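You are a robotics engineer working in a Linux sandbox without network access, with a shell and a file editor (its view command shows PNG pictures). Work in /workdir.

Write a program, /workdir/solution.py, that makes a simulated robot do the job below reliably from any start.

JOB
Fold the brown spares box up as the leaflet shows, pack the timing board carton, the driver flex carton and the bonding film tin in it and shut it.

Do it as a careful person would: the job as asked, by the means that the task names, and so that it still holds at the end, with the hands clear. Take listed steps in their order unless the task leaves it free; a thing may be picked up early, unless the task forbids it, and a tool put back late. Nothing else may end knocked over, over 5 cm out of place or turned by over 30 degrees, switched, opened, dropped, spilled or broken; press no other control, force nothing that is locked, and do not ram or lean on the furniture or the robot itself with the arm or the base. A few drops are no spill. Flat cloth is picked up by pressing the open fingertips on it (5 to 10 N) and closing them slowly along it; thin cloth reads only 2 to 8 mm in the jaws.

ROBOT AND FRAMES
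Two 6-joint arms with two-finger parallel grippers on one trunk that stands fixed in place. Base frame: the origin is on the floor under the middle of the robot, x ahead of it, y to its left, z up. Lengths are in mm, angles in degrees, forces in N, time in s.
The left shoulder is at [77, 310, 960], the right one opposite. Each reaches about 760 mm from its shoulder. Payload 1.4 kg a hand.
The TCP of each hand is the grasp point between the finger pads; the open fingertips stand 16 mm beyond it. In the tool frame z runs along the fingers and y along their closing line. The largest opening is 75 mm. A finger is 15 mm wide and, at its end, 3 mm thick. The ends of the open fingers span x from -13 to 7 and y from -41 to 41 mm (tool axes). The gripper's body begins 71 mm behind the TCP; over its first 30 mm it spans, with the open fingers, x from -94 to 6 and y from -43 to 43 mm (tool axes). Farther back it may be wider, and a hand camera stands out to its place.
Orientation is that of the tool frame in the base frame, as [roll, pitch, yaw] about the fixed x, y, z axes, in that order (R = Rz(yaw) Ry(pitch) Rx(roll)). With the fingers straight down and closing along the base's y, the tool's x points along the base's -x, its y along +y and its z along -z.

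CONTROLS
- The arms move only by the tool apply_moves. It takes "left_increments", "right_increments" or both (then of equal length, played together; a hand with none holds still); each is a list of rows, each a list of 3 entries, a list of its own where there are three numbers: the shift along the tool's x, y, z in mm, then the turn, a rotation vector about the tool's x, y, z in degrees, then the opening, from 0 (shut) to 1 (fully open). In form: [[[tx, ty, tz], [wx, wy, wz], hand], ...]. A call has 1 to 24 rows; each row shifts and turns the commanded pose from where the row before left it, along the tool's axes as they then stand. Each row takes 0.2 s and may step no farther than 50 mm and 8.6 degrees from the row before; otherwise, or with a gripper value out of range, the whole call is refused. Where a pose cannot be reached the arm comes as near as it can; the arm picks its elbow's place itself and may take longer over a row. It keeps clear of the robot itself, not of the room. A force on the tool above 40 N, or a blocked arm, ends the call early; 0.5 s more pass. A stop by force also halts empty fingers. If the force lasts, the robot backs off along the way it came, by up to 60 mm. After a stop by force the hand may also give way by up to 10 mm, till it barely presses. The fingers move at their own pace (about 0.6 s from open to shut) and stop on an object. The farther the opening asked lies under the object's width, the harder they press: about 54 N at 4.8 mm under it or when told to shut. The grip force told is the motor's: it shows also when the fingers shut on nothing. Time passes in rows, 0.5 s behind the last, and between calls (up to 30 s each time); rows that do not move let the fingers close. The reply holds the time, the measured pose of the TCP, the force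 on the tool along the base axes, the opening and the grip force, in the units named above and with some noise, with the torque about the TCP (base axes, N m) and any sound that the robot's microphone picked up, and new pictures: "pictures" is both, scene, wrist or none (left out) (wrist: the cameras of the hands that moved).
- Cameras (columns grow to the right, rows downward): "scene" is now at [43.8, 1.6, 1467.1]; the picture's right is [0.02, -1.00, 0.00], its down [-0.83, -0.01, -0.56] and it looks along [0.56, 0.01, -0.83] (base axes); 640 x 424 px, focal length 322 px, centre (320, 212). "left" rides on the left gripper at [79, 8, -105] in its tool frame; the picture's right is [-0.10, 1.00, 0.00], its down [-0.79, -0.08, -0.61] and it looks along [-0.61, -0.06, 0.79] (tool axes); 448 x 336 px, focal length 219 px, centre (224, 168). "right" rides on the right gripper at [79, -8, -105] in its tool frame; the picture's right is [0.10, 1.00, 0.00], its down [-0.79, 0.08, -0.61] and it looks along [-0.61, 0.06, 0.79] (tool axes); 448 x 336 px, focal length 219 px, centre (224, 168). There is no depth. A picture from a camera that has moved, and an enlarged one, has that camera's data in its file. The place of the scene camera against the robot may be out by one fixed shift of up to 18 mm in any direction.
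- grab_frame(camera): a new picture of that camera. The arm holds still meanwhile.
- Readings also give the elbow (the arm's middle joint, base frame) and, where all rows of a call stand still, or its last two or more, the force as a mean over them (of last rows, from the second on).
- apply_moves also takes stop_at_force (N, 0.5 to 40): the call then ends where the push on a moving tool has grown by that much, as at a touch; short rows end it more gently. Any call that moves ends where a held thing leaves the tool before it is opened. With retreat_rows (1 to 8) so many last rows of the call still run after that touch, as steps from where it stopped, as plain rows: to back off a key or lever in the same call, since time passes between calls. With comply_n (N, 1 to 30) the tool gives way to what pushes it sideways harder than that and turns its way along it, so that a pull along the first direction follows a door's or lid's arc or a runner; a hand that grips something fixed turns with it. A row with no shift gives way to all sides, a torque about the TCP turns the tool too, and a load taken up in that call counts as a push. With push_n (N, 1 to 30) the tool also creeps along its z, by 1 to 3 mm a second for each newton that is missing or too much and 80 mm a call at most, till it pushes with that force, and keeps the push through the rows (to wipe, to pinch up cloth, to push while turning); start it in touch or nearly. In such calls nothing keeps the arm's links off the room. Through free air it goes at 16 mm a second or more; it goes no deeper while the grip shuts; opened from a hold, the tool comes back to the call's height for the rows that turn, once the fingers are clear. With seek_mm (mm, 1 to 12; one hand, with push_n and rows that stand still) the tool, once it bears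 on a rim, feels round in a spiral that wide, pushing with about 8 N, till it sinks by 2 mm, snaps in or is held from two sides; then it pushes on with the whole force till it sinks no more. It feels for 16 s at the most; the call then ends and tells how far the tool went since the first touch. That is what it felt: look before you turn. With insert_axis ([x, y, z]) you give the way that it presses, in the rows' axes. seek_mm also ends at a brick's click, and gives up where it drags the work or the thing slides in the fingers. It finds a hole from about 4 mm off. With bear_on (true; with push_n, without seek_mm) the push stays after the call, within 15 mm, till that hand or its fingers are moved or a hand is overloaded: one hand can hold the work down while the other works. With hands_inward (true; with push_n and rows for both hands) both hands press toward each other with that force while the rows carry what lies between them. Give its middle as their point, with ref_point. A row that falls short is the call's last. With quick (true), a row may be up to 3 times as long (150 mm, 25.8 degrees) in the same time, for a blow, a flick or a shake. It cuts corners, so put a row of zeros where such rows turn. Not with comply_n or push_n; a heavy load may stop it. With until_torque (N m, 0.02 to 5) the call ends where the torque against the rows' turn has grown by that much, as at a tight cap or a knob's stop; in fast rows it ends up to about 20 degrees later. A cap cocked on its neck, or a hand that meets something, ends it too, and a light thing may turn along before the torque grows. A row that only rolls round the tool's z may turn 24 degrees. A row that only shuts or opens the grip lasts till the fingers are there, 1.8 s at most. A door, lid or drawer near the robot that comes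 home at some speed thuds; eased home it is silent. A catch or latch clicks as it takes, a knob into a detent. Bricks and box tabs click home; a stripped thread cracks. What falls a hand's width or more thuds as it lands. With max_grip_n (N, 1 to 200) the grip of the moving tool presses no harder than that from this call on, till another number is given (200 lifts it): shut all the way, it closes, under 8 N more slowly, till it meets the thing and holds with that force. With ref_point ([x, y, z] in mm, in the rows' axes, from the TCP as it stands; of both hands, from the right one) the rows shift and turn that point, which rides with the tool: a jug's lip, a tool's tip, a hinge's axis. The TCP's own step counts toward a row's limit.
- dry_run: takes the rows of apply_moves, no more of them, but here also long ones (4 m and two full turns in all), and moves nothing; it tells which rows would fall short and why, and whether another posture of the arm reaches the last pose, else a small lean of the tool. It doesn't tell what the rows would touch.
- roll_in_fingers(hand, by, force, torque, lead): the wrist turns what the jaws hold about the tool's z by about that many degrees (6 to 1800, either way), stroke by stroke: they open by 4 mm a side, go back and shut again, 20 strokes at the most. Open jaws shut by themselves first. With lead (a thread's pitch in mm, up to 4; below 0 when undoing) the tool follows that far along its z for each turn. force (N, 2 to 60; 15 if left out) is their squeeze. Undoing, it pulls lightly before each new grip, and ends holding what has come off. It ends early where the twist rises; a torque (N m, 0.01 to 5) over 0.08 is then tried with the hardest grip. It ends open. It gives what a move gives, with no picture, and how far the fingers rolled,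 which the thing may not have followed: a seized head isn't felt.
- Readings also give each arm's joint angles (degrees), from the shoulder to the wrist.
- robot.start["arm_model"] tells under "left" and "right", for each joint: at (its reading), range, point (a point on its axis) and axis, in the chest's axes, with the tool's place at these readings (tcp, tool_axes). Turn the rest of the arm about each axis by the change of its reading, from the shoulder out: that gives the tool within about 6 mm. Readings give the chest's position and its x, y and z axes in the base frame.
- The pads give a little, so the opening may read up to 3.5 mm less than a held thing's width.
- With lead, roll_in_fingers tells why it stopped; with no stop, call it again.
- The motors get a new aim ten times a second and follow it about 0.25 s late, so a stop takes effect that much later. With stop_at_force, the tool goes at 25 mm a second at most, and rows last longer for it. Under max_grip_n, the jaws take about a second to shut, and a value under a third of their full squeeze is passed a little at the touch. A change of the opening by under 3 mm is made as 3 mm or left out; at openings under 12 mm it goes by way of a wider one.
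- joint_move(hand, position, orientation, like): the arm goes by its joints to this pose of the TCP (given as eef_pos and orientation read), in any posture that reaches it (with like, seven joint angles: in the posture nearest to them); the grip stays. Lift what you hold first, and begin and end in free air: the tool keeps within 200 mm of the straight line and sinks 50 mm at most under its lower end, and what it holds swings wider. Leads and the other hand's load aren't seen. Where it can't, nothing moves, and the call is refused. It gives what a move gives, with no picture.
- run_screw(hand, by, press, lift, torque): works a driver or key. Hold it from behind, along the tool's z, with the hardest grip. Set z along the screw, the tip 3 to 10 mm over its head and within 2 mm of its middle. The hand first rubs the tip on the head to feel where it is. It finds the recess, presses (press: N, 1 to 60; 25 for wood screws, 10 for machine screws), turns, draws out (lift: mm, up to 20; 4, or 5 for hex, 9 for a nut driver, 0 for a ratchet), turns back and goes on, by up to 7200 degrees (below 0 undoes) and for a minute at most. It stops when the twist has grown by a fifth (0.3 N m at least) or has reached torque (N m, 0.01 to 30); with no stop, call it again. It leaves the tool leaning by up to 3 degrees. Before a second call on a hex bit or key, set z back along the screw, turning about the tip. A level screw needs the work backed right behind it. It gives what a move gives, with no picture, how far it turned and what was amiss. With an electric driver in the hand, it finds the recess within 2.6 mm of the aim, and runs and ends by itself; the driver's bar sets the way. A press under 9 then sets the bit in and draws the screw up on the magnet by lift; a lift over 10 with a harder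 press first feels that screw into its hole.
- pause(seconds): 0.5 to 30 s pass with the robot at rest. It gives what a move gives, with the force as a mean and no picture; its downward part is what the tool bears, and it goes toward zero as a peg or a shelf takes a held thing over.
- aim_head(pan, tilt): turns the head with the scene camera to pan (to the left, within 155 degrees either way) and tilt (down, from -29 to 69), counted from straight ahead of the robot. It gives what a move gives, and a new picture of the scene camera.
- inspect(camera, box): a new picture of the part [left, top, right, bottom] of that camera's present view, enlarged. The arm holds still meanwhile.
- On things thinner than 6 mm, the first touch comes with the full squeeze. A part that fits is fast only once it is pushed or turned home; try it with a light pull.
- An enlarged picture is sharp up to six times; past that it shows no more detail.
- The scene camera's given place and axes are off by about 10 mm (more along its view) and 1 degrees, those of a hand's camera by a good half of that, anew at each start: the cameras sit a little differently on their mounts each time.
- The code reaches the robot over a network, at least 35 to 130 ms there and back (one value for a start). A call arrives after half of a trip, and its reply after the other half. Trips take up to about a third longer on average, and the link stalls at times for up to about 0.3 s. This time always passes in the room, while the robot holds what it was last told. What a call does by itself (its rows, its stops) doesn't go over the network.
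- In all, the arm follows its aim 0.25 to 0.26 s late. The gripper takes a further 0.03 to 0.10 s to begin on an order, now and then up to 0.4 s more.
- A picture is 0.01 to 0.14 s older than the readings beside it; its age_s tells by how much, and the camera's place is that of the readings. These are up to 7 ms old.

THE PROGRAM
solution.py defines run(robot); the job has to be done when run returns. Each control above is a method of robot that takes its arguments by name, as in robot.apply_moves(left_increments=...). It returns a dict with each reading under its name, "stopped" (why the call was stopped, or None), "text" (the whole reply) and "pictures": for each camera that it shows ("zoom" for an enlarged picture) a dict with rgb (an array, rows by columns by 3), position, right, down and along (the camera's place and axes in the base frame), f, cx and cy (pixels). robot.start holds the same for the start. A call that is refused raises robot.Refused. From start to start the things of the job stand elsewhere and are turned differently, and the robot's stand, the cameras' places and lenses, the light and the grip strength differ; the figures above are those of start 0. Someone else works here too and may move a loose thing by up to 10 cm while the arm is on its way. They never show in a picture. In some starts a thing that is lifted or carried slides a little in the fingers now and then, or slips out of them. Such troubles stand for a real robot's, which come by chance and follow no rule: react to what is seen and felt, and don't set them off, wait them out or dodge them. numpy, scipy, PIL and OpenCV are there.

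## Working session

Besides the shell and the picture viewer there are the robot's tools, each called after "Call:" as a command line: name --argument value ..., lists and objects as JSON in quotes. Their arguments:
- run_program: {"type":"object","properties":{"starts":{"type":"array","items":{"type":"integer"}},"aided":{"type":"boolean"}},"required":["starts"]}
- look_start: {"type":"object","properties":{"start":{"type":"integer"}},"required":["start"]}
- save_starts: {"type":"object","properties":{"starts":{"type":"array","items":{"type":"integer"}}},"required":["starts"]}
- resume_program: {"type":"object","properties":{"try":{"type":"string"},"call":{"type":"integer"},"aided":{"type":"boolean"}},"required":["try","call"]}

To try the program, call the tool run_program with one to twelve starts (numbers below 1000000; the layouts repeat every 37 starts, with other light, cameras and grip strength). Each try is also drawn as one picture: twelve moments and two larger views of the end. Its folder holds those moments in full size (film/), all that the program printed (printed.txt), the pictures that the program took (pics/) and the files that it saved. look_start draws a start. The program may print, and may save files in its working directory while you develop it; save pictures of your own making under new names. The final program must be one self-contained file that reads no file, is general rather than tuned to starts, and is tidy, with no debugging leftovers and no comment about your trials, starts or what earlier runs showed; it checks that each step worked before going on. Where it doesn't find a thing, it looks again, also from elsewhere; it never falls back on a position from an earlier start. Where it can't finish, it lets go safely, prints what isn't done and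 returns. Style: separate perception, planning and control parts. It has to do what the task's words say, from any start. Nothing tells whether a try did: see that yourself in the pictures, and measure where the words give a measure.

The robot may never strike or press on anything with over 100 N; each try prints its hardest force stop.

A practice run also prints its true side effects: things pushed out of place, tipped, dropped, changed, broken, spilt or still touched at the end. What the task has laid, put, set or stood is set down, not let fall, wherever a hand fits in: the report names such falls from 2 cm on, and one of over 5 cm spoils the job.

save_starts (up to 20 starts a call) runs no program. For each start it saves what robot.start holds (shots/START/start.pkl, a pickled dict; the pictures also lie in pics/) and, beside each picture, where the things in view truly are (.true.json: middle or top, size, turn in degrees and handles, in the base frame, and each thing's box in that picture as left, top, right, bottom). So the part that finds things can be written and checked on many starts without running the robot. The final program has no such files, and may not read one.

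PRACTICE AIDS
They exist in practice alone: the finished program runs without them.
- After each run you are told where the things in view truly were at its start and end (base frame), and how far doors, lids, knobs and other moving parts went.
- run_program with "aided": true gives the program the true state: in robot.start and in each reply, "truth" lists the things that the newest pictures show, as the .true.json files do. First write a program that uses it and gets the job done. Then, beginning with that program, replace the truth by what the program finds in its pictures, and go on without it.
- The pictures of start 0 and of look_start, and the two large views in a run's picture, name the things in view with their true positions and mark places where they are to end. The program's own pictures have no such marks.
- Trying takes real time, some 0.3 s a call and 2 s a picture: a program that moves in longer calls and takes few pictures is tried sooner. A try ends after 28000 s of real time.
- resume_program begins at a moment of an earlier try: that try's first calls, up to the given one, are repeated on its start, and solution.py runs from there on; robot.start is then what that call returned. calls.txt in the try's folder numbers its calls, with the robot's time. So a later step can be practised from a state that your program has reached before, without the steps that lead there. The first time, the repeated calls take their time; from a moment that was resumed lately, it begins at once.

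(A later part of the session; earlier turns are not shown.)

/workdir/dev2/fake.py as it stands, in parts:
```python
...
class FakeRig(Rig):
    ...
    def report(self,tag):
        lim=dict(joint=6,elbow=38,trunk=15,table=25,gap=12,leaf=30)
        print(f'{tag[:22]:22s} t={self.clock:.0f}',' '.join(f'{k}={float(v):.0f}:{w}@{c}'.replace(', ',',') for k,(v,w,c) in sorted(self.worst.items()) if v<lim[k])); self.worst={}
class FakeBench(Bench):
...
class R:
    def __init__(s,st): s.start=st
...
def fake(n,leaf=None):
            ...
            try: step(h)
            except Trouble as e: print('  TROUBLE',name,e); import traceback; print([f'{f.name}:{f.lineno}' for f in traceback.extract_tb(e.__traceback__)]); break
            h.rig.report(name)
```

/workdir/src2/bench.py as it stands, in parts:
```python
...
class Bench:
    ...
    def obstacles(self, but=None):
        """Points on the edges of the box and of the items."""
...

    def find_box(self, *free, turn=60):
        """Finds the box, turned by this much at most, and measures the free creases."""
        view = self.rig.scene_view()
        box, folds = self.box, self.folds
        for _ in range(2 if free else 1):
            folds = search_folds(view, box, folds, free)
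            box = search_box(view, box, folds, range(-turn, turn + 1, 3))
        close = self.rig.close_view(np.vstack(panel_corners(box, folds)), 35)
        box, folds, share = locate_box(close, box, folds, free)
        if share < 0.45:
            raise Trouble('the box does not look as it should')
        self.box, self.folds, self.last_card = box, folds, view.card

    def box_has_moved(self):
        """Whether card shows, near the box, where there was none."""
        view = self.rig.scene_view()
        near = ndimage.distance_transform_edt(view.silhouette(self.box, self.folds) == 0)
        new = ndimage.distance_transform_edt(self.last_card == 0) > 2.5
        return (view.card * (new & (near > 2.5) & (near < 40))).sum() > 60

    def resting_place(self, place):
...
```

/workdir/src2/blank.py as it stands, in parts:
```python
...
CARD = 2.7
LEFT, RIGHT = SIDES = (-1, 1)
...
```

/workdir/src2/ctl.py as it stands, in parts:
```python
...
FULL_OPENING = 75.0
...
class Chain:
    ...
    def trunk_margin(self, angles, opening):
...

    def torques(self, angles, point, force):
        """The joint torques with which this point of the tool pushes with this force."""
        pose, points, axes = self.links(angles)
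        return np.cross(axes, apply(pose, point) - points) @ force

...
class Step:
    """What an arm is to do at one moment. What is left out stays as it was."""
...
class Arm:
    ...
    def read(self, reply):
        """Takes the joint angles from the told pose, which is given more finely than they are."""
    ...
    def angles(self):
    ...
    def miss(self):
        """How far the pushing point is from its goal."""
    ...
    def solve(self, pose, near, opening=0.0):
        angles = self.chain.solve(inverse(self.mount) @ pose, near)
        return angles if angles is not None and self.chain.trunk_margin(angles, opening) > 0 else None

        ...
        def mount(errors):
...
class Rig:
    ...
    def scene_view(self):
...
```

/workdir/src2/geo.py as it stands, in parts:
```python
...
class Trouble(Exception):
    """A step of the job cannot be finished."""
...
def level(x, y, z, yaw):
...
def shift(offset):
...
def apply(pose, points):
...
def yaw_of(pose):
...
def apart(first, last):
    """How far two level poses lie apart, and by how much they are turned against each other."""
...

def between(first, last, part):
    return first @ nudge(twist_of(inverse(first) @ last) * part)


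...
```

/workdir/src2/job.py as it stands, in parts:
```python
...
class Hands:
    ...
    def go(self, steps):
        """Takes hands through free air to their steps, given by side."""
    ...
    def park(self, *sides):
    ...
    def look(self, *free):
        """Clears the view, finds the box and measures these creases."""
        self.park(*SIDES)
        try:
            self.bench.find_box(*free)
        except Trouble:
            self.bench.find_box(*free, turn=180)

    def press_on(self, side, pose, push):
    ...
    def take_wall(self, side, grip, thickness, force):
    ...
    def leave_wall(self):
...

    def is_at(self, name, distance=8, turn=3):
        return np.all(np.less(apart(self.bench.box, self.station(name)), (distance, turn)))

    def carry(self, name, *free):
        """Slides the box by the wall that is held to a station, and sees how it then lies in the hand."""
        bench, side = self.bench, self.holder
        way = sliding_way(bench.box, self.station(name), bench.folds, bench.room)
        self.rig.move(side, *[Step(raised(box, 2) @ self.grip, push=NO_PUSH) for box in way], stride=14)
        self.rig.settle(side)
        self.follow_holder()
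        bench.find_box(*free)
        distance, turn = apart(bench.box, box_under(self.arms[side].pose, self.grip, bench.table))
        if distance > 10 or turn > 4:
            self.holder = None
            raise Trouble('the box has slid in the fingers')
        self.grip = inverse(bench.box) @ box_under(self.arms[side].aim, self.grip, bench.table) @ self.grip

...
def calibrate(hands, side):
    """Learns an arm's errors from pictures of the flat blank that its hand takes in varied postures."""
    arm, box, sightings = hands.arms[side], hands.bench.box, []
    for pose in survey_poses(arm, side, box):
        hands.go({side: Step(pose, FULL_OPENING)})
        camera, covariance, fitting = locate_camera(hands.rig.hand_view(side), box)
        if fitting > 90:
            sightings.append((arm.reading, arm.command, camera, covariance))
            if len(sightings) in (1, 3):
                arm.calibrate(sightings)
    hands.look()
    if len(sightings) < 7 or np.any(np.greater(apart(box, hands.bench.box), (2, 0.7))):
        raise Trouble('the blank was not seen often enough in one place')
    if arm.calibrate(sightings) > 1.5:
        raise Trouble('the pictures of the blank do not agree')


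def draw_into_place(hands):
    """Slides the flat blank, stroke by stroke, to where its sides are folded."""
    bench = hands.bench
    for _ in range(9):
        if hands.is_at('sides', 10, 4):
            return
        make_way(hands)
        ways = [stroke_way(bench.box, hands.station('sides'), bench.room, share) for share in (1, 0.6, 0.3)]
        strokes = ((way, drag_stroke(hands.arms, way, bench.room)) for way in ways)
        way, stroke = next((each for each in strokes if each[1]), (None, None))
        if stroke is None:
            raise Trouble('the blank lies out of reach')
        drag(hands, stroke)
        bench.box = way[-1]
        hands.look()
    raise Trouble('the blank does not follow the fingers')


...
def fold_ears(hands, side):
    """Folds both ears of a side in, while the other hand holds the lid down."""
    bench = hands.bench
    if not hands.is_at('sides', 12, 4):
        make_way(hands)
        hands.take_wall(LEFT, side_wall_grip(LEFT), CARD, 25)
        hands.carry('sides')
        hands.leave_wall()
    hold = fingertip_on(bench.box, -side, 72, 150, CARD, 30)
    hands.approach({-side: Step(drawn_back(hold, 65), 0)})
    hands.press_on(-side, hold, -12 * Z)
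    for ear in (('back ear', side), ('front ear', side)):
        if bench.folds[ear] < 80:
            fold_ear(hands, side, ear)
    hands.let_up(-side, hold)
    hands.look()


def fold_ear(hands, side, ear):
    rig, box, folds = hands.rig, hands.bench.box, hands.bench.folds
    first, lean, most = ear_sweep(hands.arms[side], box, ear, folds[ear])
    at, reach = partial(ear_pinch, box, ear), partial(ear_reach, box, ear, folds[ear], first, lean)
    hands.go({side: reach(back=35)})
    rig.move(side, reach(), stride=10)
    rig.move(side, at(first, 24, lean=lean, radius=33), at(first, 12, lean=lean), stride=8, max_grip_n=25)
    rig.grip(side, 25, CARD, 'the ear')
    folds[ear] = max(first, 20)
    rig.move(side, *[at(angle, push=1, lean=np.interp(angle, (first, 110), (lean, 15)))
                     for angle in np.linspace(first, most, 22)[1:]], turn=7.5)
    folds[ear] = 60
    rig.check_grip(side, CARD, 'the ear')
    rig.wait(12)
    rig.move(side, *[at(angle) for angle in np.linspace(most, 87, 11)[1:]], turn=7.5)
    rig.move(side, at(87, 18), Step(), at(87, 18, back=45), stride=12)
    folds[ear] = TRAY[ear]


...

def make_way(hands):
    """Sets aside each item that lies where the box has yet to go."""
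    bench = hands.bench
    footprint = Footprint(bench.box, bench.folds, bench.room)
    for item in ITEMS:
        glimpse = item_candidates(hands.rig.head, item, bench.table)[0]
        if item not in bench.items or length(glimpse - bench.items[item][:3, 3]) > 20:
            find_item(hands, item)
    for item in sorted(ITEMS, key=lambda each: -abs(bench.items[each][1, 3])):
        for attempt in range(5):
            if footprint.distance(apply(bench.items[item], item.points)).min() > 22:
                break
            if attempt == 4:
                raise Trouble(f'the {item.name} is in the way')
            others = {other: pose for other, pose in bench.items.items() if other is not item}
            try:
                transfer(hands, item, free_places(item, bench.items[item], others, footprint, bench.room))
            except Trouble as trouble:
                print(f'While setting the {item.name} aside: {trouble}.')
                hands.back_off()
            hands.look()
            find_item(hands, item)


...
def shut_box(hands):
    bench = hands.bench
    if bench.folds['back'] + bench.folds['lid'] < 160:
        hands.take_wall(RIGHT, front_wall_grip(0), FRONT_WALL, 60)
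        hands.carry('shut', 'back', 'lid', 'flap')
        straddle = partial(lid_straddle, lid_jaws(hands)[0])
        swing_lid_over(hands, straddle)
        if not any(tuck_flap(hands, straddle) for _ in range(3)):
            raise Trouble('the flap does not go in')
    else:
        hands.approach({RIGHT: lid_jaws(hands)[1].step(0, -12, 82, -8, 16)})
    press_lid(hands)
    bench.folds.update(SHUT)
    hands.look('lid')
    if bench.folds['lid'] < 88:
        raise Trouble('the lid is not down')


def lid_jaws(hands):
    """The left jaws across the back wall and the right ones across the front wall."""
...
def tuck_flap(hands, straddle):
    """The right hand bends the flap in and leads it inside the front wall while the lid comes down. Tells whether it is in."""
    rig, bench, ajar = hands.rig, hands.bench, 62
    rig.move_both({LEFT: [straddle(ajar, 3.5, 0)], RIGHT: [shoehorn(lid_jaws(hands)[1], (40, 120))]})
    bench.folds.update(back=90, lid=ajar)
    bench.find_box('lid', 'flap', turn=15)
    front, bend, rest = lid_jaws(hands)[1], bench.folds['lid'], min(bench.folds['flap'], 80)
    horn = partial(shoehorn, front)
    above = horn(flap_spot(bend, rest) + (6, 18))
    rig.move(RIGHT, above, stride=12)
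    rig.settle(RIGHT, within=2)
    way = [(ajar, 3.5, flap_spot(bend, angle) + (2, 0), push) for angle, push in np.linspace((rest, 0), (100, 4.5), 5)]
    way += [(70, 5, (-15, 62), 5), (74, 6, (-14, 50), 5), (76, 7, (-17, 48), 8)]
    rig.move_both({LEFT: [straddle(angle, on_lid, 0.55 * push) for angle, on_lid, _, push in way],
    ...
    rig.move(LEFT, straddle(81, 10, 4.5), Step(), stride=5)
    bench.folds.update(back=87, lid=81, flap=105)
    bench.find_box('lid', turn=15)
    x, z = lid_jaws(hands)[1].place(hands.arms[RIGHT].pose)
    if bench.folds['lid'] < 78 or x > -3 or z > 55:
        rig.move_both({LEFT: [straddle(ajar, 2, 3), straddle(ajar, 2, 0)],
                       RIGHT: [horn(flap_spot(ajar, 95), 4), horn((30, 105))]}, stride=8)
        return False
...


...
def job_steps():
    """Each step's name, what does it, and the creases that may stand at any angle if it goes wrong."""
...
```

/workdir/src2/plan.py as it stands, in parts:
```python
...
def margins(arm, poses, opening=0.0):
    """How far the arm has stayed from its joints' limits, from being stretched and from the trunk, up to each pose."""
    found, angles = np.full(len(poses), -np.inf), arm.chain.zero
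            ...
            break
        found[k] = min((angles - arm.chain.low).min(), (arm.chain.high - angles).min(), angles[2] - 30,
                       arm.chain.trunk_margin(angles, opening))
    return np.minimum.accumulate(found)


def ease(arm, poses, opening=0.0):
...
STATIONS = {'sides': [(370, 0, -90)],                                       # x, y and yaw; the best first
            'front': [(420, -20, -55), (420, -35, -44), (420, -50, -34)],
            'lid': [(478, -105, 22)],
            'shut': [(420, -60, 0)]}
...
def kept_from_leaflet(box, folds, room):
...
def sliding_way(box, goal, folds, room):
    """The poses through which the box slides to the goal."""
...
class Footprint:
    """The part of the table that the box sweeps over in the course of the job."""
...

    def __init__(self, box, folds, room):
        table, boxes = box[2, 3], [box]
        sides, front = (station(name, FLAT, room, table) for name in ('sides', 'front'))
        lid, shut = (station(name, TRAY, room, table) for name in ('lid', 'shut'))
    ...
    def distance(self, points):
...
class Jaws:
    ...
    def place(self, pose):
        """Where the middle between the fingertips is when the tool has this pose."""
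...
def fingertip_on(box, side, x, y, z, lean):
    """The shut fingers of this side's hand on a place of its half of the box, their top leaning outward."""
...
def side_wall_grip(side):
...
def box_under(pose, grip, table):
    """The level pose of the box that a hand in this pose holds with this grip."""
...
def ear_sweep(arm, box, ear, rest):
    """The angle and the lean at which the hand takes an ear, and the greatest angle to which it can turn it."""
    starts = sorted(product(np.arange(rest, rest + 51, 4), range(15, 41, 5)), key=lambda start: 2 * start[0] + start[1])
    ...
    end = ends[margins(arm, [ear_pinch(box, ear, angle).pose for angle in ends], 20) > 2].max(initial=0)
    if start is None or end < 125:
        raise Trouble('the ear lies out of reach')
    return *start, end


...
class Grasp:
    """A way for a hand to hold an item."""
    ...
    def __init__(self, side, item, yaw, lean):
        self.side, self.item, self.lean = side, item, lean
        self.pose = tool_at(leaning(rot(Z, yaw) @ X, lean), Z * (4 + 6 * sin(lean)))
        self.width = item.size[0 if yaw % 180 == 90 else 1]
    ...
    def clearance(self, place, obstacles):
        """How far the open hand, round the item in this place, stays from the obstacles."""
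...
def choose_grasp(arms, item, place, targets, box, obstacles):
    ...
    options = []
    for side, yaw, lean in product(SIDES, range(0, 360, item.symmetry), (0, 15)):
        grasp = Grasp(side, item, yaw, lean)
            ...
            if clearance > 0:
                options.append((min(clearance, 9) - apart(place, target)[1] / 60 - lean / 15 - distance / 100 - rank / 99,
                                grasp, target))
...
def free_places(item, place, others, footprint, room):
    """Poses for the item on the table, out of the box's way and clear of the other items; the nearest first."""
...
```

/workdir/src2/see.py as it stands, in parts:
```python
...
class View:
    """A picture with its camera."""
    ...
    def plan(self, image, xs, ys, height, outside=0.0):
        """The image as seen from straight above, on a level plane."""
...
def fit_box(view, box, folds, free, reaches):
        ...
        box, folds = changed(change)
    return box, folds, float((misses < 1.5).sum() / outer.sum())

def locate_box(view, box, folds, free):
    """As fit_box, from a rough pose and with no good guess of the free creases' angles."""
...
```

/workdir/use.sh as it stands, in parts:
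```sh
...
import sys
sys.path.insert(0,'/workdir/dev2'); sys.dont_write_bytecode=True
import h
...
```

View /workdir/tmp/m.png

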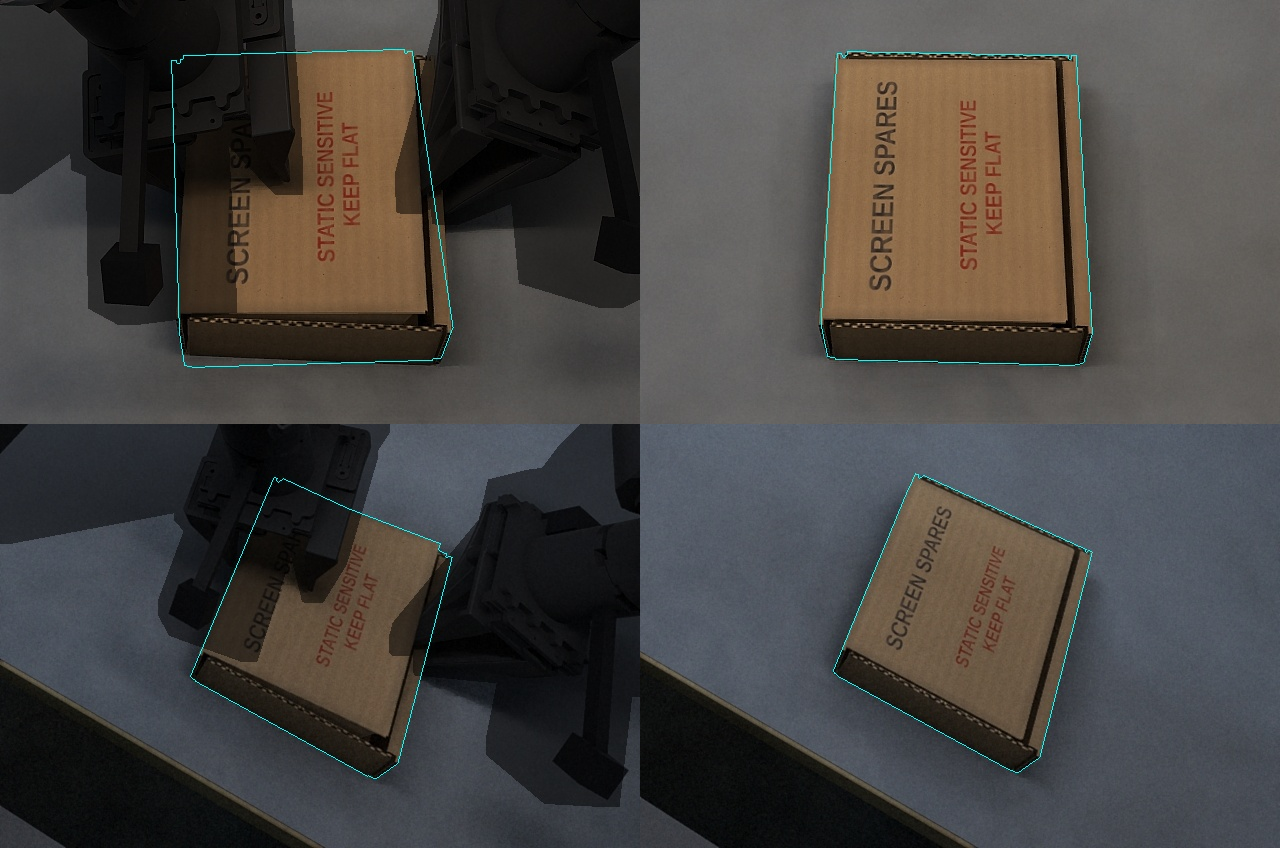

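```bash
cd /workdir; for r in 069_start12 070_start0 070_start18; do echo $r; grep "tuck_flap\|press_lid" runs/$r/log.txt | cut -c1-200; done
```

```text
069_start12
405 tuck_flap:626 t=764 lid=62 (424,-59,0) |l [-2 22 69] miss[-2 0 -4] F[-0 -2 -4] w61.5 |r [-0 -109 118] miss[-0 0 -2] F[-1 -0 0] w21.9
  LOOK 407 tuck_flap:628 share 0.84 [-3.8 -6.1] -1.0 lid 63/62 flap 49/49
408 tuck_flap:632 t=765 (424,-59,0) |r [0 -75 116] miss[0 -1 1] F[-1 -1 -0] w21.9
409 tuck_flap:636 t=770 back=86 lid=85 flap=117 (423,-57,0) |l [-4 42 44] miss[-3 2 -7] F[2 -8 -4] w58.5 |r [1 -50 47] miss[1 2 -1] F[0 7 1] w21.3
410 tuck_flap:638 t=771 (423,-57,0) |l [-4 38 48] miss[-3 3 -3] F[2 -7 -10] w58.2
  LOOK 412 tuck_flap:640 share 0.80 [-3.1 -6.1] -0.9 lid 85/85
413 tuck_flap:646 t=774 lid=95 flap=84 (421,-56,0) |l [-5 19 42] miss[-4 3 -13] F[2 -0 -2] w58.5 |r [1 -61 80] miss[1 1 0] F[2 0 -2] w7.5
414 press_lid:656 t=776 (421,-56,0) |r [-2 -64 46] miss[-2 -4 -1] F[-1 1 -12] w7.2
415 press_lid:659 t=778 (421,-56,0) |l [-13 28 107] miss[-1 1 0] F[-2 0 0] w58.5
416 press_lid:660 t=780 (421,-56,0) |r [-0 -90 100] miss[-0 -1 0] F[0 -1 -1] w7.5
070_start0
437 tuck_flap:626 t=801 lid=60 (422,-69,-2) |l [-5 21 70] miss[-5 -0 -3] F[1 -1 -2] w61.0 |r [-1 -109 119] miss[-1 -0 -1] F[-1 -0 1] w21.9
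  LOOK 439 tuck_flap:628 share 0.61 [-2.9  2.9] 0.2 lid 60/60 flap 50/51
440 tuck_flap:632 t=803 (422,-69,-2) |r [-1 -71 120] miss[-1 0 -1] F[-1 -1 0] w21.9
441 tuck_flap:636 t=807 back=86 lid=85 flap=114 (423,-65,-2) |l [-5 43 45] miss[-5 -0 -6] F[2 -6 -4] w61.0 |r [-1 -49 47] miss[-1 3 -1] F[-1 7 -0] w21.4
442 tuck_flap:638 t=808 lid=88 (423,-65,-2) |l [-5 38 46] miss[-5 -1 -4] F[1 -6 -8] w58.9
  LOOK 444 tuck_flap:640 share 0.29 [-3.9 -1.1] 0.2 lid 81/88
454 press_lid:656 t=827 lid=92 flap=88 (416,-31,-1) |r [-4 -54 48] miss[-4 3 1] F[-1 0 -14] w15.9
455 press_lid:660 t=829 (416,-31,-1) |r [-1 -88 98] miss[-1 1 -2] F[0 0 0] w15.9
070_start18
456 tuck_flap:626 t=860 lid=63 (430,-60,0) |l [-3 21 69] miss[-3 0 -4] F[2 -1 -3] w61.7 |r [-1 -110 119] miss[-1 -1 -1] F[-0 -0 1] w21.7
  LOOK 458 tuck_flap:628 share 0.84 [-9.1 -5.3] -0.2 lid 64/63 flap 51/51
459 tuck_flap:632 t=862 (430,-60,0) |r [-2 -76 109] miss[-2 -0 -2] F[0 0 -1] w21.7
460 tuck_flap:633 t=863 (430,-60,0) |r [-1 -75 109] miss[-1 0 -3] F[-2 -0 0] w21.7
461 tuck_flap:633 t=864 (430,-60,0) |r [-2 -75 109] miss[-2 0 -2] F[-2 -0 -0] w21.7
462 tuck_flap:633 t=865 (430,-60,0) |r [-1 -76 111] miss[-1 -1 -1] F[1 0 2] w21.7
463 tuck_flap:636 t=868 back=86 lid=86 flap=116 (429,-58,0) |l [-4 40 46] miss[-3 -1 -6] F[3 -7 -5] w58.3 |r [1 -51 45] miss[1 1 -3] F[-1 7 1] w21.1
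464 tuck_flap:638 t=870 (429,-58,0) |l [-4 36 49] miss[-3 -0 -1] F[1 -7 -10] w58.3
  LOOK 466 tuck_flap:640 share 0.73 [-8.4 -6. ] -0.7 lid 85/86
467 tuck_flap:646 t=874 lid=88 flap=90 (429,-58,0) |l [-3 18 53] miss[-2 1 -3] F[1 -2 -3] w58.6 |r [-0 -58 81] miss[-1 0 -1] F[0 1 -0] w15.8
468 press_lid:656 t=876 lid=92 flap=88 (429,-58,0) |r [0 -58 48] miss[0 -1 1] F[-1 0 -13] w15.8
469 press_lid:659 t=878 (429,-58,0) |l [-13 29 104] miss[-0 2 -3] F[-1 0 1] w58.6
470 press_lid:660 t=880 (429,-58,0) |r [-0 -91 99] miss[-0 -2 -1] F[1 -1 1] w15.8
```

```bash
cd /workdir; sed -n '/^81 /,/^97 /p' runs/070_start0/log.txt | cut -c1-170; cat runs/070_start0/printed.txt | cut -c1-200 | head
```

```text
81 make_way:509 t=114 (442,23,-69) |l [-455 -17 206] miss[-4 2 2] F[1 -1 -0] w57.5
  LOOK 83 make_way:509 share 1.00 [-3.2  2.9] 0.1
  ITEM 84 find_item:476 timing board carton True [-4.3  2.9] -0.0 z 749.0 0
85 drag:155 t=120 (442,23,-69) |l [-104 166 27] miss[1 -2 -0] F[1 2 -0] w0.0 |r [136 88 82] miss[26 -4 54] F[-0 6 0] w0.0
86 drag:155 t=122 (442,23,-69) |l [-103 166 27] miss[2 -2 -0] F[0 1 0] w0.0 |r [109 92 29] miss[-1 0 1] F[-0 -3 -0] w0.0
88 back_off:103 t=123 (442,23,-69) |l [-103 165 25] miss[2 -3 -3] F[1 1 0] w14.0
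89 back_off:104 t=125 (442,23,-69) |l [-116 153 82] miss[2 1 -2] F[-2 -2 1] w14.0
90 back_off:103 t=126 (442,23,-69) |r [108 90 26] miss[-2 -2 -2] F[0 -0 -0] w14.0
91 back_off:104 t=128 (442,23,-69) |r [111 71 80] miss[-1 -1 -4] F[0 -2 1] w14.0
92 attempt:691 t=133 (442,23,-69) |l [-453 -17 204] miss[-2 1 0] F[-2 -1 -0] w14.0 |r [370 -336 204] miss[-0 -2 0] F[-1 -1 -0] w14.0
  LOOK 94 attempt:691 share 1.00 [-3.1  2.9] 0.1
  ITEM 95 find_item:476 timing board carton True [-4.3  2.9] -0.1 z 749.0 0
  ITEM 96 find_item:476 driver flex carton True [-1.8  2.9] 0.8 z 749.0 0
97 drag:155 t=139 (442,23,-69) |l [-103 167 28] miss[2 -1 0] F[0 1 0] w0.0 |r [138 87 80] miss[28 -5 53] F[-0 4 -0] w0.0
While trying to draw the blank into place: the box has been moved.
  !! 274 squeeze_front:370 stopped in row 2 (right hand): the held thing left the tool; the commanded pose is now the measured one
While trying to shut the box: the box does not look as it should.
While trying to shut the box: the lid is not down.
While trying to shut the box: the right hand cannot reach [410.  34. 842.].
While trying to shut the box: the right hand cannot reach [409.  34. 842.].
15 shut the box FAILED call 464 t=833 (416,-31,-1) Ls=91 Lfe=90 Lbe=90 Rfe=90 back=87 Lw=90 front=89 top=86 lid=92 inner=94 Rs=89 Rbe=89 Rw=90 flap=88
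```

```bash
cd /workdir; ls runs/070_start0/pics | head -80 | tr '\n' ' '; sed -n 80,90p runs/070_start0/calls.txt | cut -c1-150
```

```text
000_left.json 000_left.png 000_right.json 000_right.png 000_scene.json 000_scene.png 004_scene.json 004_scene.png 005_zoom.json 005_zoom.png 006_scene.json 006_scene.png 007_zoom.json 007_zoom.png 010_left.json 010_left.png 012_left.json 012_left.png 015_left.json 015_left.png 017_left.json 017_left.png 019_left.json 019_left.png 022_left.json 022_left.png 025_left.json 025_left.png 027_left.json 027_left.png 030_left.json 030_left.png 032_left.json 032_left.png 035_left.json 035_left.png 037_left.json 037_left.png 040_scene.json 040_scene.png 041_zoom.json 041_zoom.png 044_right.json 044_right.png 046_right.json 046_right.png 049_right.json 049_right.png 051_right.json 051_right.png 053_right.json 053_right.png 056_right.json 056_right.png 058_right.json 058_right.png 061_right.json 061_right.png 064_right.json 064_right.png 066_right.json 066_right.png 068_right.json 068_right.png 071_right.json 071_right.png 074_scene.json 074_scene.png 075_zoom.json 075_zoom.png 076_zoom.json 076_zoom.png 077_zoom.json 077_zoom.png 078_zoom.json 078_zoom.png 081_left.json 081_left.png 100_scene.json 100_scene.png 80 109.1 s apply_moves
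81 114.1 s apply_moves
82 114.2 s grab_frame
83 114.4 s inspect
84 114.7 s inspect
85 120.3 s apply_moves
86 121.5 s apply_moves
87 121.6 s grab_frame
88 123.2 s apply_moves
89 124.6 s apply_moves
90 126.2 s apply_moves
```

```bash
cd /workdir; python3 - <<'E'
import re
def sub(f,a,b,n=1):
    s=open(f).read(); assert s.count(a)>=1,(f,a); assert n==0 or s.count(a)==n,(f,a,s.count(a)); open(f,'w').write(s.replace(a,b))
sub('src2/plan.py','''        found[k] = min((angles - arm.chain.low).min(), (arm.chain.high - angles).min(), angles[2] - 30,
                       arm.chain.trunk_margin(angles, opening))
''','''        found[k] = min(arm.chain.margin(each, opening) for each in (angles, angles - arm.offsets))
''')
sub('src2/ctl.py','''    def torques(self, angles, point, force):''','''    def margin(self, angles, opening):
        """How far the arm is from its joints' limits, from being stretched and from the trunk."""
        return min(*(angles - self.low), *(self.high - angles), angles[2] - 30, self.trunk_margin(angles, opening))

    def torques(self, angles, point, force):''')
sub('src2/plan.py','''    """How far the arm has stayed from its joints' limits, from being stretched and from the trunk, up to each pose."""''','''    """The least margin that the arm has had, truly or by its readings, up to each pose."""''')
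sub('src2/ctl.py','self.chain.trunk_margin(angles, opening) > 0 else None','self.chain.trunk_margin(angles - self.offsets, opening) > 0 else None')
sub('src2/job.py','''        self.park(*SIDES)
        try:
            self.bench.find_box(*free)
        except Trouble:
            self.bench.find_box(*free, turn=180)
''','''        self.park(*SIDES)
        self.bench.find_box(*free)
''')
sub('src2/job.py','''        hands.go({side: Step(pose, FULL_OPENING)})
        camera, covariance''','''        with suppress(Trouble):     # any posture that the arm gets to will do
            hands.go({side: Step(pose, FULL_OPENING)})
        camera, covariance''')
sub('src2/job.py','fingertip_on(bench.box, -side, 72, 150, CARD, 30)','fingertip_on(bench.box, -side, 72, 128, CARD, 30)')
sub('src2/job.py','''    bench.folds.update(back=87, lid=81, flap=105)
    bench.find_box('lid', turn=15)
    x, z = lid_jaws(hands)[1].place(hands.arms[RIGHT].pose)
    if bench.folds['lid'] < 78 or x > -3 or z > 55:
''','''    x, z = front.place(hands.arms[RIGHT].pose)
    if hands.arms[LEFT].miss[2] > 3.5 or x > -3 or z > 55:
''')
sub('src2/job.py','''    hands.look('lid')
    if bench.folds['lid'] < 88:
''','''    hands.look('back', 'lid', 'flap')
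    if bench.folds['back'] + bench.folds['lid'] < 173 or bench.folds['flap'] < 60:
''')
sub('src2/bench.py','''    def find_box(self, *free, turn=60):
        """Finds the box, turned by this much at most, and measures the free creases."""
        view = self.rig.scene_view()
        box, folds = self.box, self.folds
''','''    def find_box(self, *free, turn=60):
        """Finds the box, turned by this much at most, and measures the free creases."""
        view = self.rig.scene_view()
        self.box, self.folds = self.measure_box(view, free, turn)
        self.last_card = view.card

    def measure_box(self, view, free, turn):
        box, folds = self.box, self.folds
''')
sub('src2/bench.py','''        if share < 0.45:
            raise Trouble('the box does not look as it should')
        self.box, self.folds, self.last_card = box, folds, view.card
''','''        if share < 0.35:
            raise Trouble('the box does not look as it should')
        return box, folds
''')
sub('src2/bench.py','''        """Whether card shows, near the box, where there was none."""''','''        """Whether card shows, near the box, where there was none, and the box then proves to lie elsewhere."""''')
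sub('src2/bench.py','''        return (view.card * (new & (near > 2.5) & (near < 40))).sum() > 60
''','''        if (view.card * (new & (near > 2.5) & (near < 40))).sum() < 60:
            return False
        return np.any(np.greater(apart(self.box, self.measure_box(view, (), 30)[0]), (5, 2)))
''')
sub('src2/see.py',"float((misses < 1.5).sum() / outer.sum())","float((misses < 2.5).sum() / outer.sum())")
E
cat > dev2/t9.py <<'E'
import sys,pickle,glob; sys.path.insert(0,'/workdir/src2'); sys.dont_write_bytecode=True
from job import *
np.set_printoptions(precision=1,suppress=True,linewidth=200)
def load(f):
    rgb,pose,focal,centre,hidden,cast,box,folds,free,true=pickle.load(open(f,'rb'))
    v=View(dict(rgb=rgb,f=focal,cx=centre[0]+.5,cy=centre[1]+.5,right=pose[:3,0],down=pose[:3,1],along=pose[:3,2],position=pose[:3,3]),cast); v.hidden=np.float32(hidden)
    return v,box,folds,free,true
if __name__=='__main__':
  for f in sys.argv[1:]:
    v,box,folds,free,true=load(f); free=('back','lid','flap')
    b,F,s=locate_box(v,box,folds,free); print(f,'%.2f'%s,[(n,round(F[n]),round(true[n])) for n in free])
E
python3 dev2/t9.py runs/070_start0/fit_45[18].pkl runs/070_start18/fit_473.pkl $(ls runs/069_start12/fit_*.pkl | tail -1)
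```

```text
runs/070_start0/fit_451.pkl 0.76 [('back', 86, 86), ('lid', 84, 84), ('flap', 73, 91)]
runs/070_start0/fit_458.pkl 0.67 [('back', 87, 87), ('lid', 98, 92), ('flap', 88, 88)]
runs/070_start18/fit_473.pkl 0.93 [('back', 86, 87), ('lid', 92, 93), ('flap', 88, 87)]
runs/069_start12/fit_419.pkl 0.88 [('back', 87, 87), ('lid', 92, 95), ('flap', 63, 84)]
```

```bash
cd /workdir; sed -i "s/bench.folds\['flap'\] < 60/bench.folds['flap'] < 35/" src2/job.py
cat > dev2/fake2.py <<'E'
"""Fake runs with real calibrations and a box that is set down a little off its stations."""
import sys; sys.path.insert(0,'/workdir/dev2'); sys.dont_write_bytecode=True
from fake import *
import h as hh
def withcal(n,run,seed):
    h=fake(n); H,_,_=pickle.load(open(f'/workdir/runs/{run}/s3.pkl','rb'))
    for s in SIDES:
        a,b=h.arms[s],H.arms[s]; a.offsets,a.mount=b.offsets,b.mount.copy(); a.mount[2,3]+=740-H.bench.table
    rng=np.random.default_rng(seed); st=plan.station
    off={k:(rng.uniform(-8,8,2),rng.uniform(-3,3)) for k in STATIONS}
    def station(name,folds,room,table):
        b=st(name,folds,room,table); d,y=off[name]; return level(*(b[:2,3]+d),table,yaw_of(b)+y)
    job.station=station
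    return h
if __name__=='__main__':
  for spec in sys.argv[1:]:
    n,run,seed=spec.split(':'); h=withcal(int(n),run,int(seed)); print('==',spec)
    for name,step,_ in job_steps()[4:]:
        try: step(h)
        except Trouble as e: print('  TROUBLE',name,e); import traceback; print([f'{f.name}:{f.lineno}' for f in traceback.extract_tb(e.__traceback__)]); break
        g=h.rig; lim=dict(joint=2,elbow=32,trunk=6,table=12,gap=4,leaf=15)
        w=[f'{k}={float(v):.0f}:{w}@{c}'.replace(', ',',') for k,(v,w,c) in sorted(g.worst.items()) if v<lim[k]]; g.worst={}
        if w: print('  ',name[:18],*w)
E
cd dev2; (time python3 fake2.py 7:070_start7:0 15:070_start15:1 0:070_start0:2 > ../tmp/a.txt 2>&1 &  python3 fake2.py 15:070_start7:3 18:070_start18:4 6:070_start15:5 > ../tmp/b.txt 2>&1; wait); cat ../tmp/a.txt ../tmp/b.txt
```

```text
== 7:070_start7:0
   fold the back wall leaf=10:r@raise_back:411
== 15:070_start15:1
While setting the driver flex carton aside: there is no way to take the driver flex carton where it has to go.
While setting the driver flex carton aside: there is no way to take the driver flex carton where it has to go.
While setting the driver flex carton aside: there is no way to take the driver flex carton where it has to go.
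While setting the driver flex carton aside: there is no way to take the driver flex carton where it has to go.
  TROUBLE draw the blank into place the driver flex carton is in the way
['<module>:19', 'draw_into_place:140', 'make_way:500']
== 0:070_start0:2
   fold the right ear joint=2:r5@fold_ear:264
== 15:070_start7:3
  TROUBLE fold the right ears in the ear lies out of reach
['<module>:19', 'fold_ears:250', 'fold_ear:257', 'ear_sweep:291']
== 18:070_start18:4
== 6:070_start15:5
real	0m42.661s
user	0m38.845s
sys	0m0.115s
```

```bash
cd /workdir/dev2; cat > t10.py <<'E'
from fake2 import *
h=withcal(15,'070_start15',1); b=h.bench
fp=Footprint(b.box,b.folds,b.room)
print(b.box[:3,3],yaw_of(b.box),b.room.edge)
for it in ITEMS:
    others={o:p for o,p in b.items.items() if o is not it}; P=b.items[it]
    T=free_places(it,P,others,fp,b.room)
    print(it.name,P[:2,3],round(yaw_of(P)),fp.distance(apply(P,it.points)).min(),[t[:2,3].astype(int).tolist() for t in T])
    for side in SIDES:
        print(side,[(yaw,lean,round(Grasp(side,it,yaw,lean).clearance(P,b.obstacles(but=it))),ease(h.arms[side],[P@Grasp(side,it,yaw,lean).pose],75).round()) for yaw in range(0,360,max(it.symmetry,90)) for lean in (0,15)])
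E
python3 t10.py | sed 's/np.float64//g'; grep "ITEM\|STEP" ../runs/070_start15/log.txt | cut -c1-130
```

```text
[364.  15. 740.] -115.0 158.0
timing board carton [358. 327.] 93 54.4828117586959 [[360, 340], [340, 320], [340, 340], [380, 340], [360, 360], [340, 360], [320, 320], [380, 360]]
-1 [(0, 0, 88, (33.0)), (0, 15, 128, (25.0)), (180, 0, 106, (34.0)), (180, 15, 65, (25.0))]
1 [(0, 0, 88, (-inf)), (0, 15, 128, (-inf)), (180, 0, 106, (-inf)), (180, 15, 65, (-inf))]
driver flex carton [ 248. -142.] -71 0.0 [[300, -300], [320, -300], [300, -320], [320, -320], [340, -320], [300, -340], [360, -320], [320, -340]]
-1 [(0, 0, 21, (-inf)), (0, 15, 25, (-inf)), (90, 0, 23, (-inf)), (90, 15, 23, (-inf)), (180, 0, 25, (-0.0)), (180, 15, 24, (15.0)), (270, 0, 20, (6.0)), (270, 15, 23, (-inf))]
1 [(0, 0, 21, (-inf)), (0, 15, 25, (-inf)), (90, 0, 23, (-inf)), (90, 15, 23, (-inf)), (180, 0, 25, (-0.0)), (180, 15, 24, (-inf)), (270, 0, 20, (-inf)), (270, 15, 23, (-inf))]
bonding film tin [ 378. -175.] -90 0.0 [[380, -300], [360, -300], [400, -300], [340, -300], [300, -280], [420, -300], [460, -280], [320, -300]]
-1 [(0, 0, 20, (-inf)), (0, 15, 25, (-inf)), (90, 0, 4, (-inf)), (90, 15, 4, (-inf)), (180, 0, 25, (-inf)), (180, 15, 25, (-inf)), (270, 0, 4, (-inf)), (270, 15, 5, (-inf))]
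1 [(0, 0, 20, (56.0)), (0, 15, 25, (50.0)), (90, 0, 4, (-inf)), (90, 15, 4, (-inf)), (180, 0, 25, (12.0)), (180, 15, 25, (3.0)), (270, 0, 4, (53.0)), (270, 15, 5, (47.0))]
STEP 0 find the box call 7 t=5 (364,15,-115) 
STEP 1 calibrate the left a call 48 t=65 (364,15,-115) 
STEP 2 calibrate the right  call 75 t=105 (364,15,-115) 
STEP 3 find the free part o call 75 t=105 (364,15,-115) 
  ITEM 76 find_item:476 timing board carton True [-2.2  8.9] 1.4 z 749.0 0
  ITEM 77 find_item:476 driver flex carton True [7.  6.6] 1.1 z 749.0 0
  ITEM 78 find_item:476 bonding film tin True [7.4 9.5] -0.2 z 749.0 0
  ITEM 81 pick:541 bonding film tin True [8.5 9. ] 0.9 z 749.0 0
  ITEM 100 find_item:476 bonding film tin True [10.4  7.9] -5.3 z 749.0 0
  ITEM 103 pick:541 driver flex carton True [7.5 8.1] 1.1 z 749.0 0
  ITEM 119 find_item:476 driver flex carton True [ 9.8 10.6] 0.7 z 749.0 0
  ITEM 126 find_item:476 timing board carton True [-2.1  8.8] 1.5 z 749.0 0
  ITEM 127 find_item:476 driver flex carton True [ 9.8 10.6] 0.6 z 749.0 0
STEP 4 draw the blank into  call 133 t=193 (358,-3,-94) 
STEP 5 fold the left side u call 154 t=229 (359,-1,-94) Ls=71
STEP 6 fold the right side  call 175 t=267 (363,-19,-94) Ls=60 Rs=69
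STEP 7 set the sides uprigh call 199 t=302 (364,-15,-94) Lfe=-13 Ls=88 Lbe=-13 Rs=87 Rfe=-11 Rbe=-11
STEP 8 fold the right ears  FAILED call 205 t=302 (364,-15,-94) Lfe=-13 Ls=88 Lbe=-13 Rs=87 Rfe=-11 Rbe=-11
```

```bash
cd /workdir; cat > dev2/ed.py <<'E'
def sub(f,a,b,n=1):
    f='/workdir/'+(f if '/' in f else 'src2/'+f+'.py'); s=open(f).read(); assert s.count(a)>=1,(f,a); assert n==0 or s.count(a)==n,(f,a,s.count(a)); open(f,'w').write(s.replace(a,b))
E
cd dev2; python3 - <<'E'
from ed import sub
sub('plan',"Z * (4 + 6 * sin(lean)))","Z * (4 + 6 * sin(abs(lean))))")
sub('plan',"range(0, 360, item.symmetry), (0, 15)):","range(0, 360, item.symmetry), (0, 15, -15)):")
sub('plan',"- lean / 15 - distance","- abs(lean) / 15 - distance")
sub('plan','''    if start is None or end < 125:
        raise Trouble('the ear lies out of reach')
    return *start, end
''','''    return (*start, end) if start and end >= 125 else None


def lid_hold(box, side):
    return fingertip_on(box, side, 72, 128, CARD, 30)


def ear_station(arms, box, folds, room, side):
    """A pose of the box in which this side's ears can be folded: its present one, if that will do."""
    def will_do(pose):
        return ease(arms[-side], [lid_hold(pose, -side)]) > 4 and all(
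            ear_sweep(arms[side], pose, ear, folds[ear]) for ear in ears_to_fold(folds, side))

    if will_do(box):
        return box
    x, y, yaw = STATIONS['sides'][0]
    for turn in (0, 10, 20, 30):
        pose = kept_from_leaflet(level(x, y, box[2, 3], yaw + side * turn), folds, room)
        if all(will_do(shift(error * X) @ pose) for error in (-10, 10)):
            return pose
    raise Trouble('there is no room to fold the ears')


def ears_to_fold(folds, side):
    return [ear for ear in (('back ear', side), ('front ear', side)) if folds[ear] < 80]
''')
sub('plan','''"""The angle and the lean at which the hand takes an ear, and the greatest angle to which it can turn it."""''','''"""The angle and the lean at which the hand takes an ear and the greatest angle to which it turns it; or None."""''')
sub('plan','''    def __init__(self, box, folds, room):
        table, boxes = box[2, 3], [box]
''','''    def __init__(self, box, folds, room, by_way_of=None):
        table, boxes = box[2, 3], [box] if by_way_of is None else sliding_way(box, by_way_of, folds, room)
''')
sub('job','''    if not hands.is_at('sides', 12, 4):
        make_way(hands)
        hands.take_wall(LEFT, side_wall_grip(LEFT), CARD, 25)
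        hands.carry('sides')
        hands.leave_wall()
    hold = fingertip_on(bench.box, -side, 72, 150, CARD, 30)
''','''    goal = ear_station(hands.arms, bench.box, bench.folds, bench.room, side)
    if goal is not bench.box:
        make_way(hands, goal)
        hands.take_wall(LEFT, side_wall_grip(LEFT), CARD, 25)
        hands.carry(goal)
        hands.leave_wall()
    hold = lid_hold(bench.box, -side)
''')
sub('job','''    for ear in (('back ear', side), ('front ear', side)):
        if bench.folds[ear] < 80:
            fold_ear(hands, side, ear)
''','''    for ear in ears_to_fold(bench.folds, side):
        fold_ear(hands, side, ear)
''')
sub('job','''    first, lean, most = ear_sweep(hands.arms[side], box, ear, folds[ear])
''','''    sweep = ear_sweep(hands.arms[side], box, ear, folds[ear])
    if sweep is None:
        raise Trouble('the ear lies out of reach')
    first, lean, most = sweep
''')
sub('job','''    def carry(self, name, *free):
        """Slides the box by the wall that is held to a station, and sees how it then lies in the hand."""
        bench, side = self.bench, self.holder
        way = sliding_way(bench.box, self.station(name), bench.folds, bench.room)
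''','''    def carry(self, goal, *free):
        """Slides the box to the goal by the wall that is held, and sees how it then lies in the hand."""
        bench, side = self.bench, self.holder
        way = sliding_way(bench.box, goal, bench.folds, bench.room)
''')
sub('job','''    def is_at(self, name, distance=8, turn=3):
        return np.all(np.less(apart(self.bench.box, self.station(name)), (distance, turn)))

''','')
sub('job',"if hands.is_at('sides', 10, 4):","if is_near(bench.box, hands.station('sides'), 10, 4):")
for n in ('front','lid','shut'):
    sub('job',f"hands.carry('{n}'",f"hands.carry(hands.station('{n}')",0)
sub('job','''def make_way(hands):
    """Sets aside each item that lies where the box has yet to go."""
    bench = hands.bench
    footprint = Footprint(bench.box, bench.folds, bench.room)''','''def make_way(hands, by_way_of=None):
    """Sets aside each item that lies where the box has yet to go."""
    bench = hands.bench
    footprint = Footprint(bench.box, bench.folds, bench.room, by_way_of)''')
sub('geo','''def between(first''','''def is_near(first, last, distance, turn):
    return bool(np.all(np.less(apart(first, last), (distance, turn))))


def between(first''')
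sub('bench','''np.any(np.greater(apart(self.box, self.measure_box(view, (), 30)[0]), (5, 2)))''','''not is_near(self.box, self.measure_box(view, (), 30)[0], 5, 2)''')
sub('job','''np.any(np.greater(apart(box, hands.bench.box), (2, 0.7)))''','''not is_near(box, hands.bench.box, 2, 0.7)''')
sub('job','''        distance, turn = apart(bench.box, box_under(self.arms[side].pose, self.grip, bench.table))
        if distance > 10 or turn > 4:
''','''        if not is_near(bench.box, box_under(self.arms[side].pose, self.grip, bench.table), 10, 4):
''')
sub('dev2/fake.py',"            try: step(h)","            try: step(h)",0)
sub('dev2/fake2.py',"def withcal(n,run,seed):\n    h=fake(n);","def withcal(n,run,seed,leaf=None):\n    h=fake(n,leaf);")
sub('dev2/fake2.py',"n,run,seed=spec.split(':'); h=withcal(int(n),run,int(seed))","n,run,seed,*lf=spec.split(':'); h=withcal(int(n),run,int(seed),*map(int,lf))")
sub('dev2/fake2.py',"        if w: print('  ',name[:18],*w)","        if w or 'ears' in name: print('  ',name[:18],h.bench.box[:2,3].round(),round(yaw_of(h.bench.box)),*w)")
E
(time python3 fake2.py 15:070_start15:1 0:070_start0:2 15:070_start0:7:600 > ../tmp/a.txt 2>&1 &  python3 fake2.py 15:070_start7:3 2:070_start18:4:610 > ../tmp/b.txt 2>&1; wait); cat ../tmp/a.txt ../tmp/b.txt
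```

```text
== 15:070_start15:1
Traceback (most recent call last):
  File "/workdir/dev2/fake2.py", line 19, in <module>
    try: step(h)
         ~~~~^^^
  File "/workdir/src2/job.py", line 250, in fold_ears
    fold_ear(hands, side, ear)
    ~~~~~~~~^^^^^^^^^^^^^^^^^^
  File "/workdir/src2/job.py", line 257, in fold_ear
    first, lean, most = ear_sweep(hands.arms[side], box, ear, folds[ear])
    ^^^^^^^^^^^^^^^^^
TypeError: cannot unpack non-iterable NoneType object
== 15:070_start7:3
Traceback (most recent call last):
  File "/workdir/dev2/fake2.py", line 19, in <module>
    try: step(h)
         ~~~~^^^
  File "/workdir/src2/job.py", line 250, in fold_ears
    fold_ear(hands, side, ear)
    ~~~~~~~~^^^^^^^^^^^^^^^^^^
  File "/workdir/src2/job.py", line 257, in fold_ear
    first, lean, most = ear_sweep(hands.arms[side], box, ear, folds[ear])
    ^^^^^^^^^^^^^^^^^
TypeError: cannot unpack non-iterable NoneType objectTraceback (most recent call last):
  File "<stdin>", line 40, in <module>
  File "/workdir/dev2/ed.py", line 2, in sub
    f='/workdir/'+(f if '/' in f else 'src2/'+f+'.py'); s=open(f).read(); assert s.count(a)>=1,(f,a); assert n==0 or s.count(a)==n,(f,a,s.count(a)); open(f,'w').write(s.replace(a,b))
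                                                                                 ^^^^^^^^^^^^^
AssertionError: ('/workdir/src2/job.py', "    if not hands.is_at('sides', 12, 4):\n        make_way(hands)\n        hands.take_wall(LEFT, side_wall_grip(LEFT), CARD, 25)\n        hands.carry('sides')\n        hands.leave_wall()\n    hold = fingertip_on(bench.box, -side, 72, 150, CARD, 30)\n")

real	0m7.821s
user	0m7.308s
sys	0m0.098s
```

```bash
cd /workdir/dev2; python3 - <<'E'
from ed import sub
sub('job','''    if not hands.is_at('sides', 12, 4):
        make_way(hands)
        hands.take_wall(LEFT, side_wall_grip(LEFT), CARD, 25)
        hands.carry('sides')
        hands.leave_wall()
    hold = fingertip_on(bench.box, -side, 72, 128, CARD, 30)
''','''    goal = ear_station(hands.arms, bench.box, bench.folds, bench.room, side)
    if goal is not bench.box:
        make_way(hands, goal)
        hands.take_wall(LEFT, side_wall_grip(LEFT), CARD, 25)
        hands.carry(goal)
        hands.leave_wall()
    hold = lid_hold(bench.box, -side)
''')
sub('job','''    for ear in (('back ear', side), ('front ear', side)):
        if bench.folds[ear] < 80:
            fold_ear(hands, side, ear)
''','''    for ear in ears_to_fold(bench.folds, side):
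        fold_ear(hands, side, ear)
''')
sub('job','''    first, lean, most = ear_sweep(hands.arms[side], box, ear, folds[ear])
''','''    sweep = ear_sweep(hands.arms[side], box, ear, folds[ear])
    if sweep is None:
        raise Trouble('the ear lies out of reach')
    first, lean, most = sweep
''')
sub('job','''    def carry(self, name, *free):
        """Slides the box by the wall that is held to a station, and sees how it then lies in the hand."""
        bench, side = self.bench, self.holder
        way = sliding_way(bench.box, self.station(name), bench.folds, bench.room)
''','''    def carry(self, goal, *free):
        """Slides the box to the goal by the wall that is held, and sees how it then lies in the hand."""
        bench, side = self.bench, self.holder
        way = sliding_way(bench.box, goal, bench.folds, bench.room)
''')
sub('job','''    def is_at(self, name, distance=8, turn=3):
        return np.all(np.less(apart(self.bench.box, self.station(name)), (distance, turn)))

''','')
sub('job',"if hands.is_at('sides', 10, 4):","if is_near(bench.box, hands.station('sides'), 10, 4):")
for n in ('front','lid','shut'):
    sub('job',f"hands.carry('{n}'",f"hands.carry(hands.station('{n}')",0)
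sub('job','''def make_way(hands):
    """Sets aside each item that lies where the box has yet to go."""
    bench = hands.bench
    footprint = Footprint(bench.box, bench.folds, bench.room)''','''def make_way(hands, by_way_of=None):
    """Sets aside each item that lies where the box has yet to go."""
    bench = hands.bench
    footprint = Footprint(bench.box, bench.folds, bench.room, by_way_of)''')
sub('geo','''def between(first''','''def is_near(first, last, distance, turn):
    return bool(np.all(np.less(apart(first, last), (distance, turn))))


def between(first''')
sub('bench','''np.any(np.greater(apart(self.box, self.measure_box(view, (), 30)[0]), (5, 2)))''','''not is_near(self.box, self.measure_box(view, (), 30)[0], 5, 2)''')
sub('job','''np.any(np.greater(apart(box, hands.bench.box), (2, 0.7)))''','''not is_near(box, hands.bench.box, 2, 0.7)''')
sub('job','''        distance, turn = apart(bench.box, box_under(self.arms[side].pose, self.grip, bench.table))
        if distance > 10 or turn > 4:
''','''        if not is_near(bench.box, box_under(self.arms[side].pose, self.grip, bench.table), 10, 4):
''')
sub('dev2/fake2.py',"def withcal(n,run,seed):\n    h=fake(n);","def withcal(n,run,seed,leaf=None):\n    h=fake(n,leaf);")
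sub('dev2/fake2.py',"n,run,seed=spec.split(':'); h=withcal(int(n),run,int(seed))","n,run,seed,*lf=spec.split(':'); h=withcal(int(n),run,int(seed),*map(int,lf))")
sub('dev2/fake2.py',"        if w: print('  ',name[:18],*w)","        if w or 'ears' in name: print('  ',name[:18],h.bench.box[:2,3].round(),round(yaw_of(h.bench.box)),*w)")
E
(time python3 fake2.py 15:070_start15:1 0:070_start0:2 15:070_start0:7:600 > ../tmp/a.txt 2>&1 &  python3 fake2.py 15:070_start7:3 2:070_start18:4:610 > ../tmp/b.txt 2>&1; wait); cat ../tmp/a.txt ../tmp/b.txt
```

```text
== 15:070_start15:1
  TROUBLE fold the right ears in there is no room to fold the ears
['<module>:19', 'fold_ears:236', 'ear_station:310']
== 0:070_start0:2
   fold the right ear [366.  -3.] -88 joint=2:r5@fold_ear:263
   fold the left ears [366.  -3.] -88
== 15:070_start0:7:600
  TROUBLE fold the right ears in there is no room to fold the ears
['<module>:19', 'fold_ears:236', 'ear_station:310']
== 15:070_start7:3
  TROUBLE fold the right ears in there is no room to fold the ears
['<module>:19', 'fold_ears:236', 'ear_station:310']
== 2:070_start18:4:610
  TROUBLE draw the blank into place the blank does not follow the fingers
['<module>:19', 'draw_into_place:145']
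real	0m38.081s
user	0m36.474s
sys	0m0.105s
```

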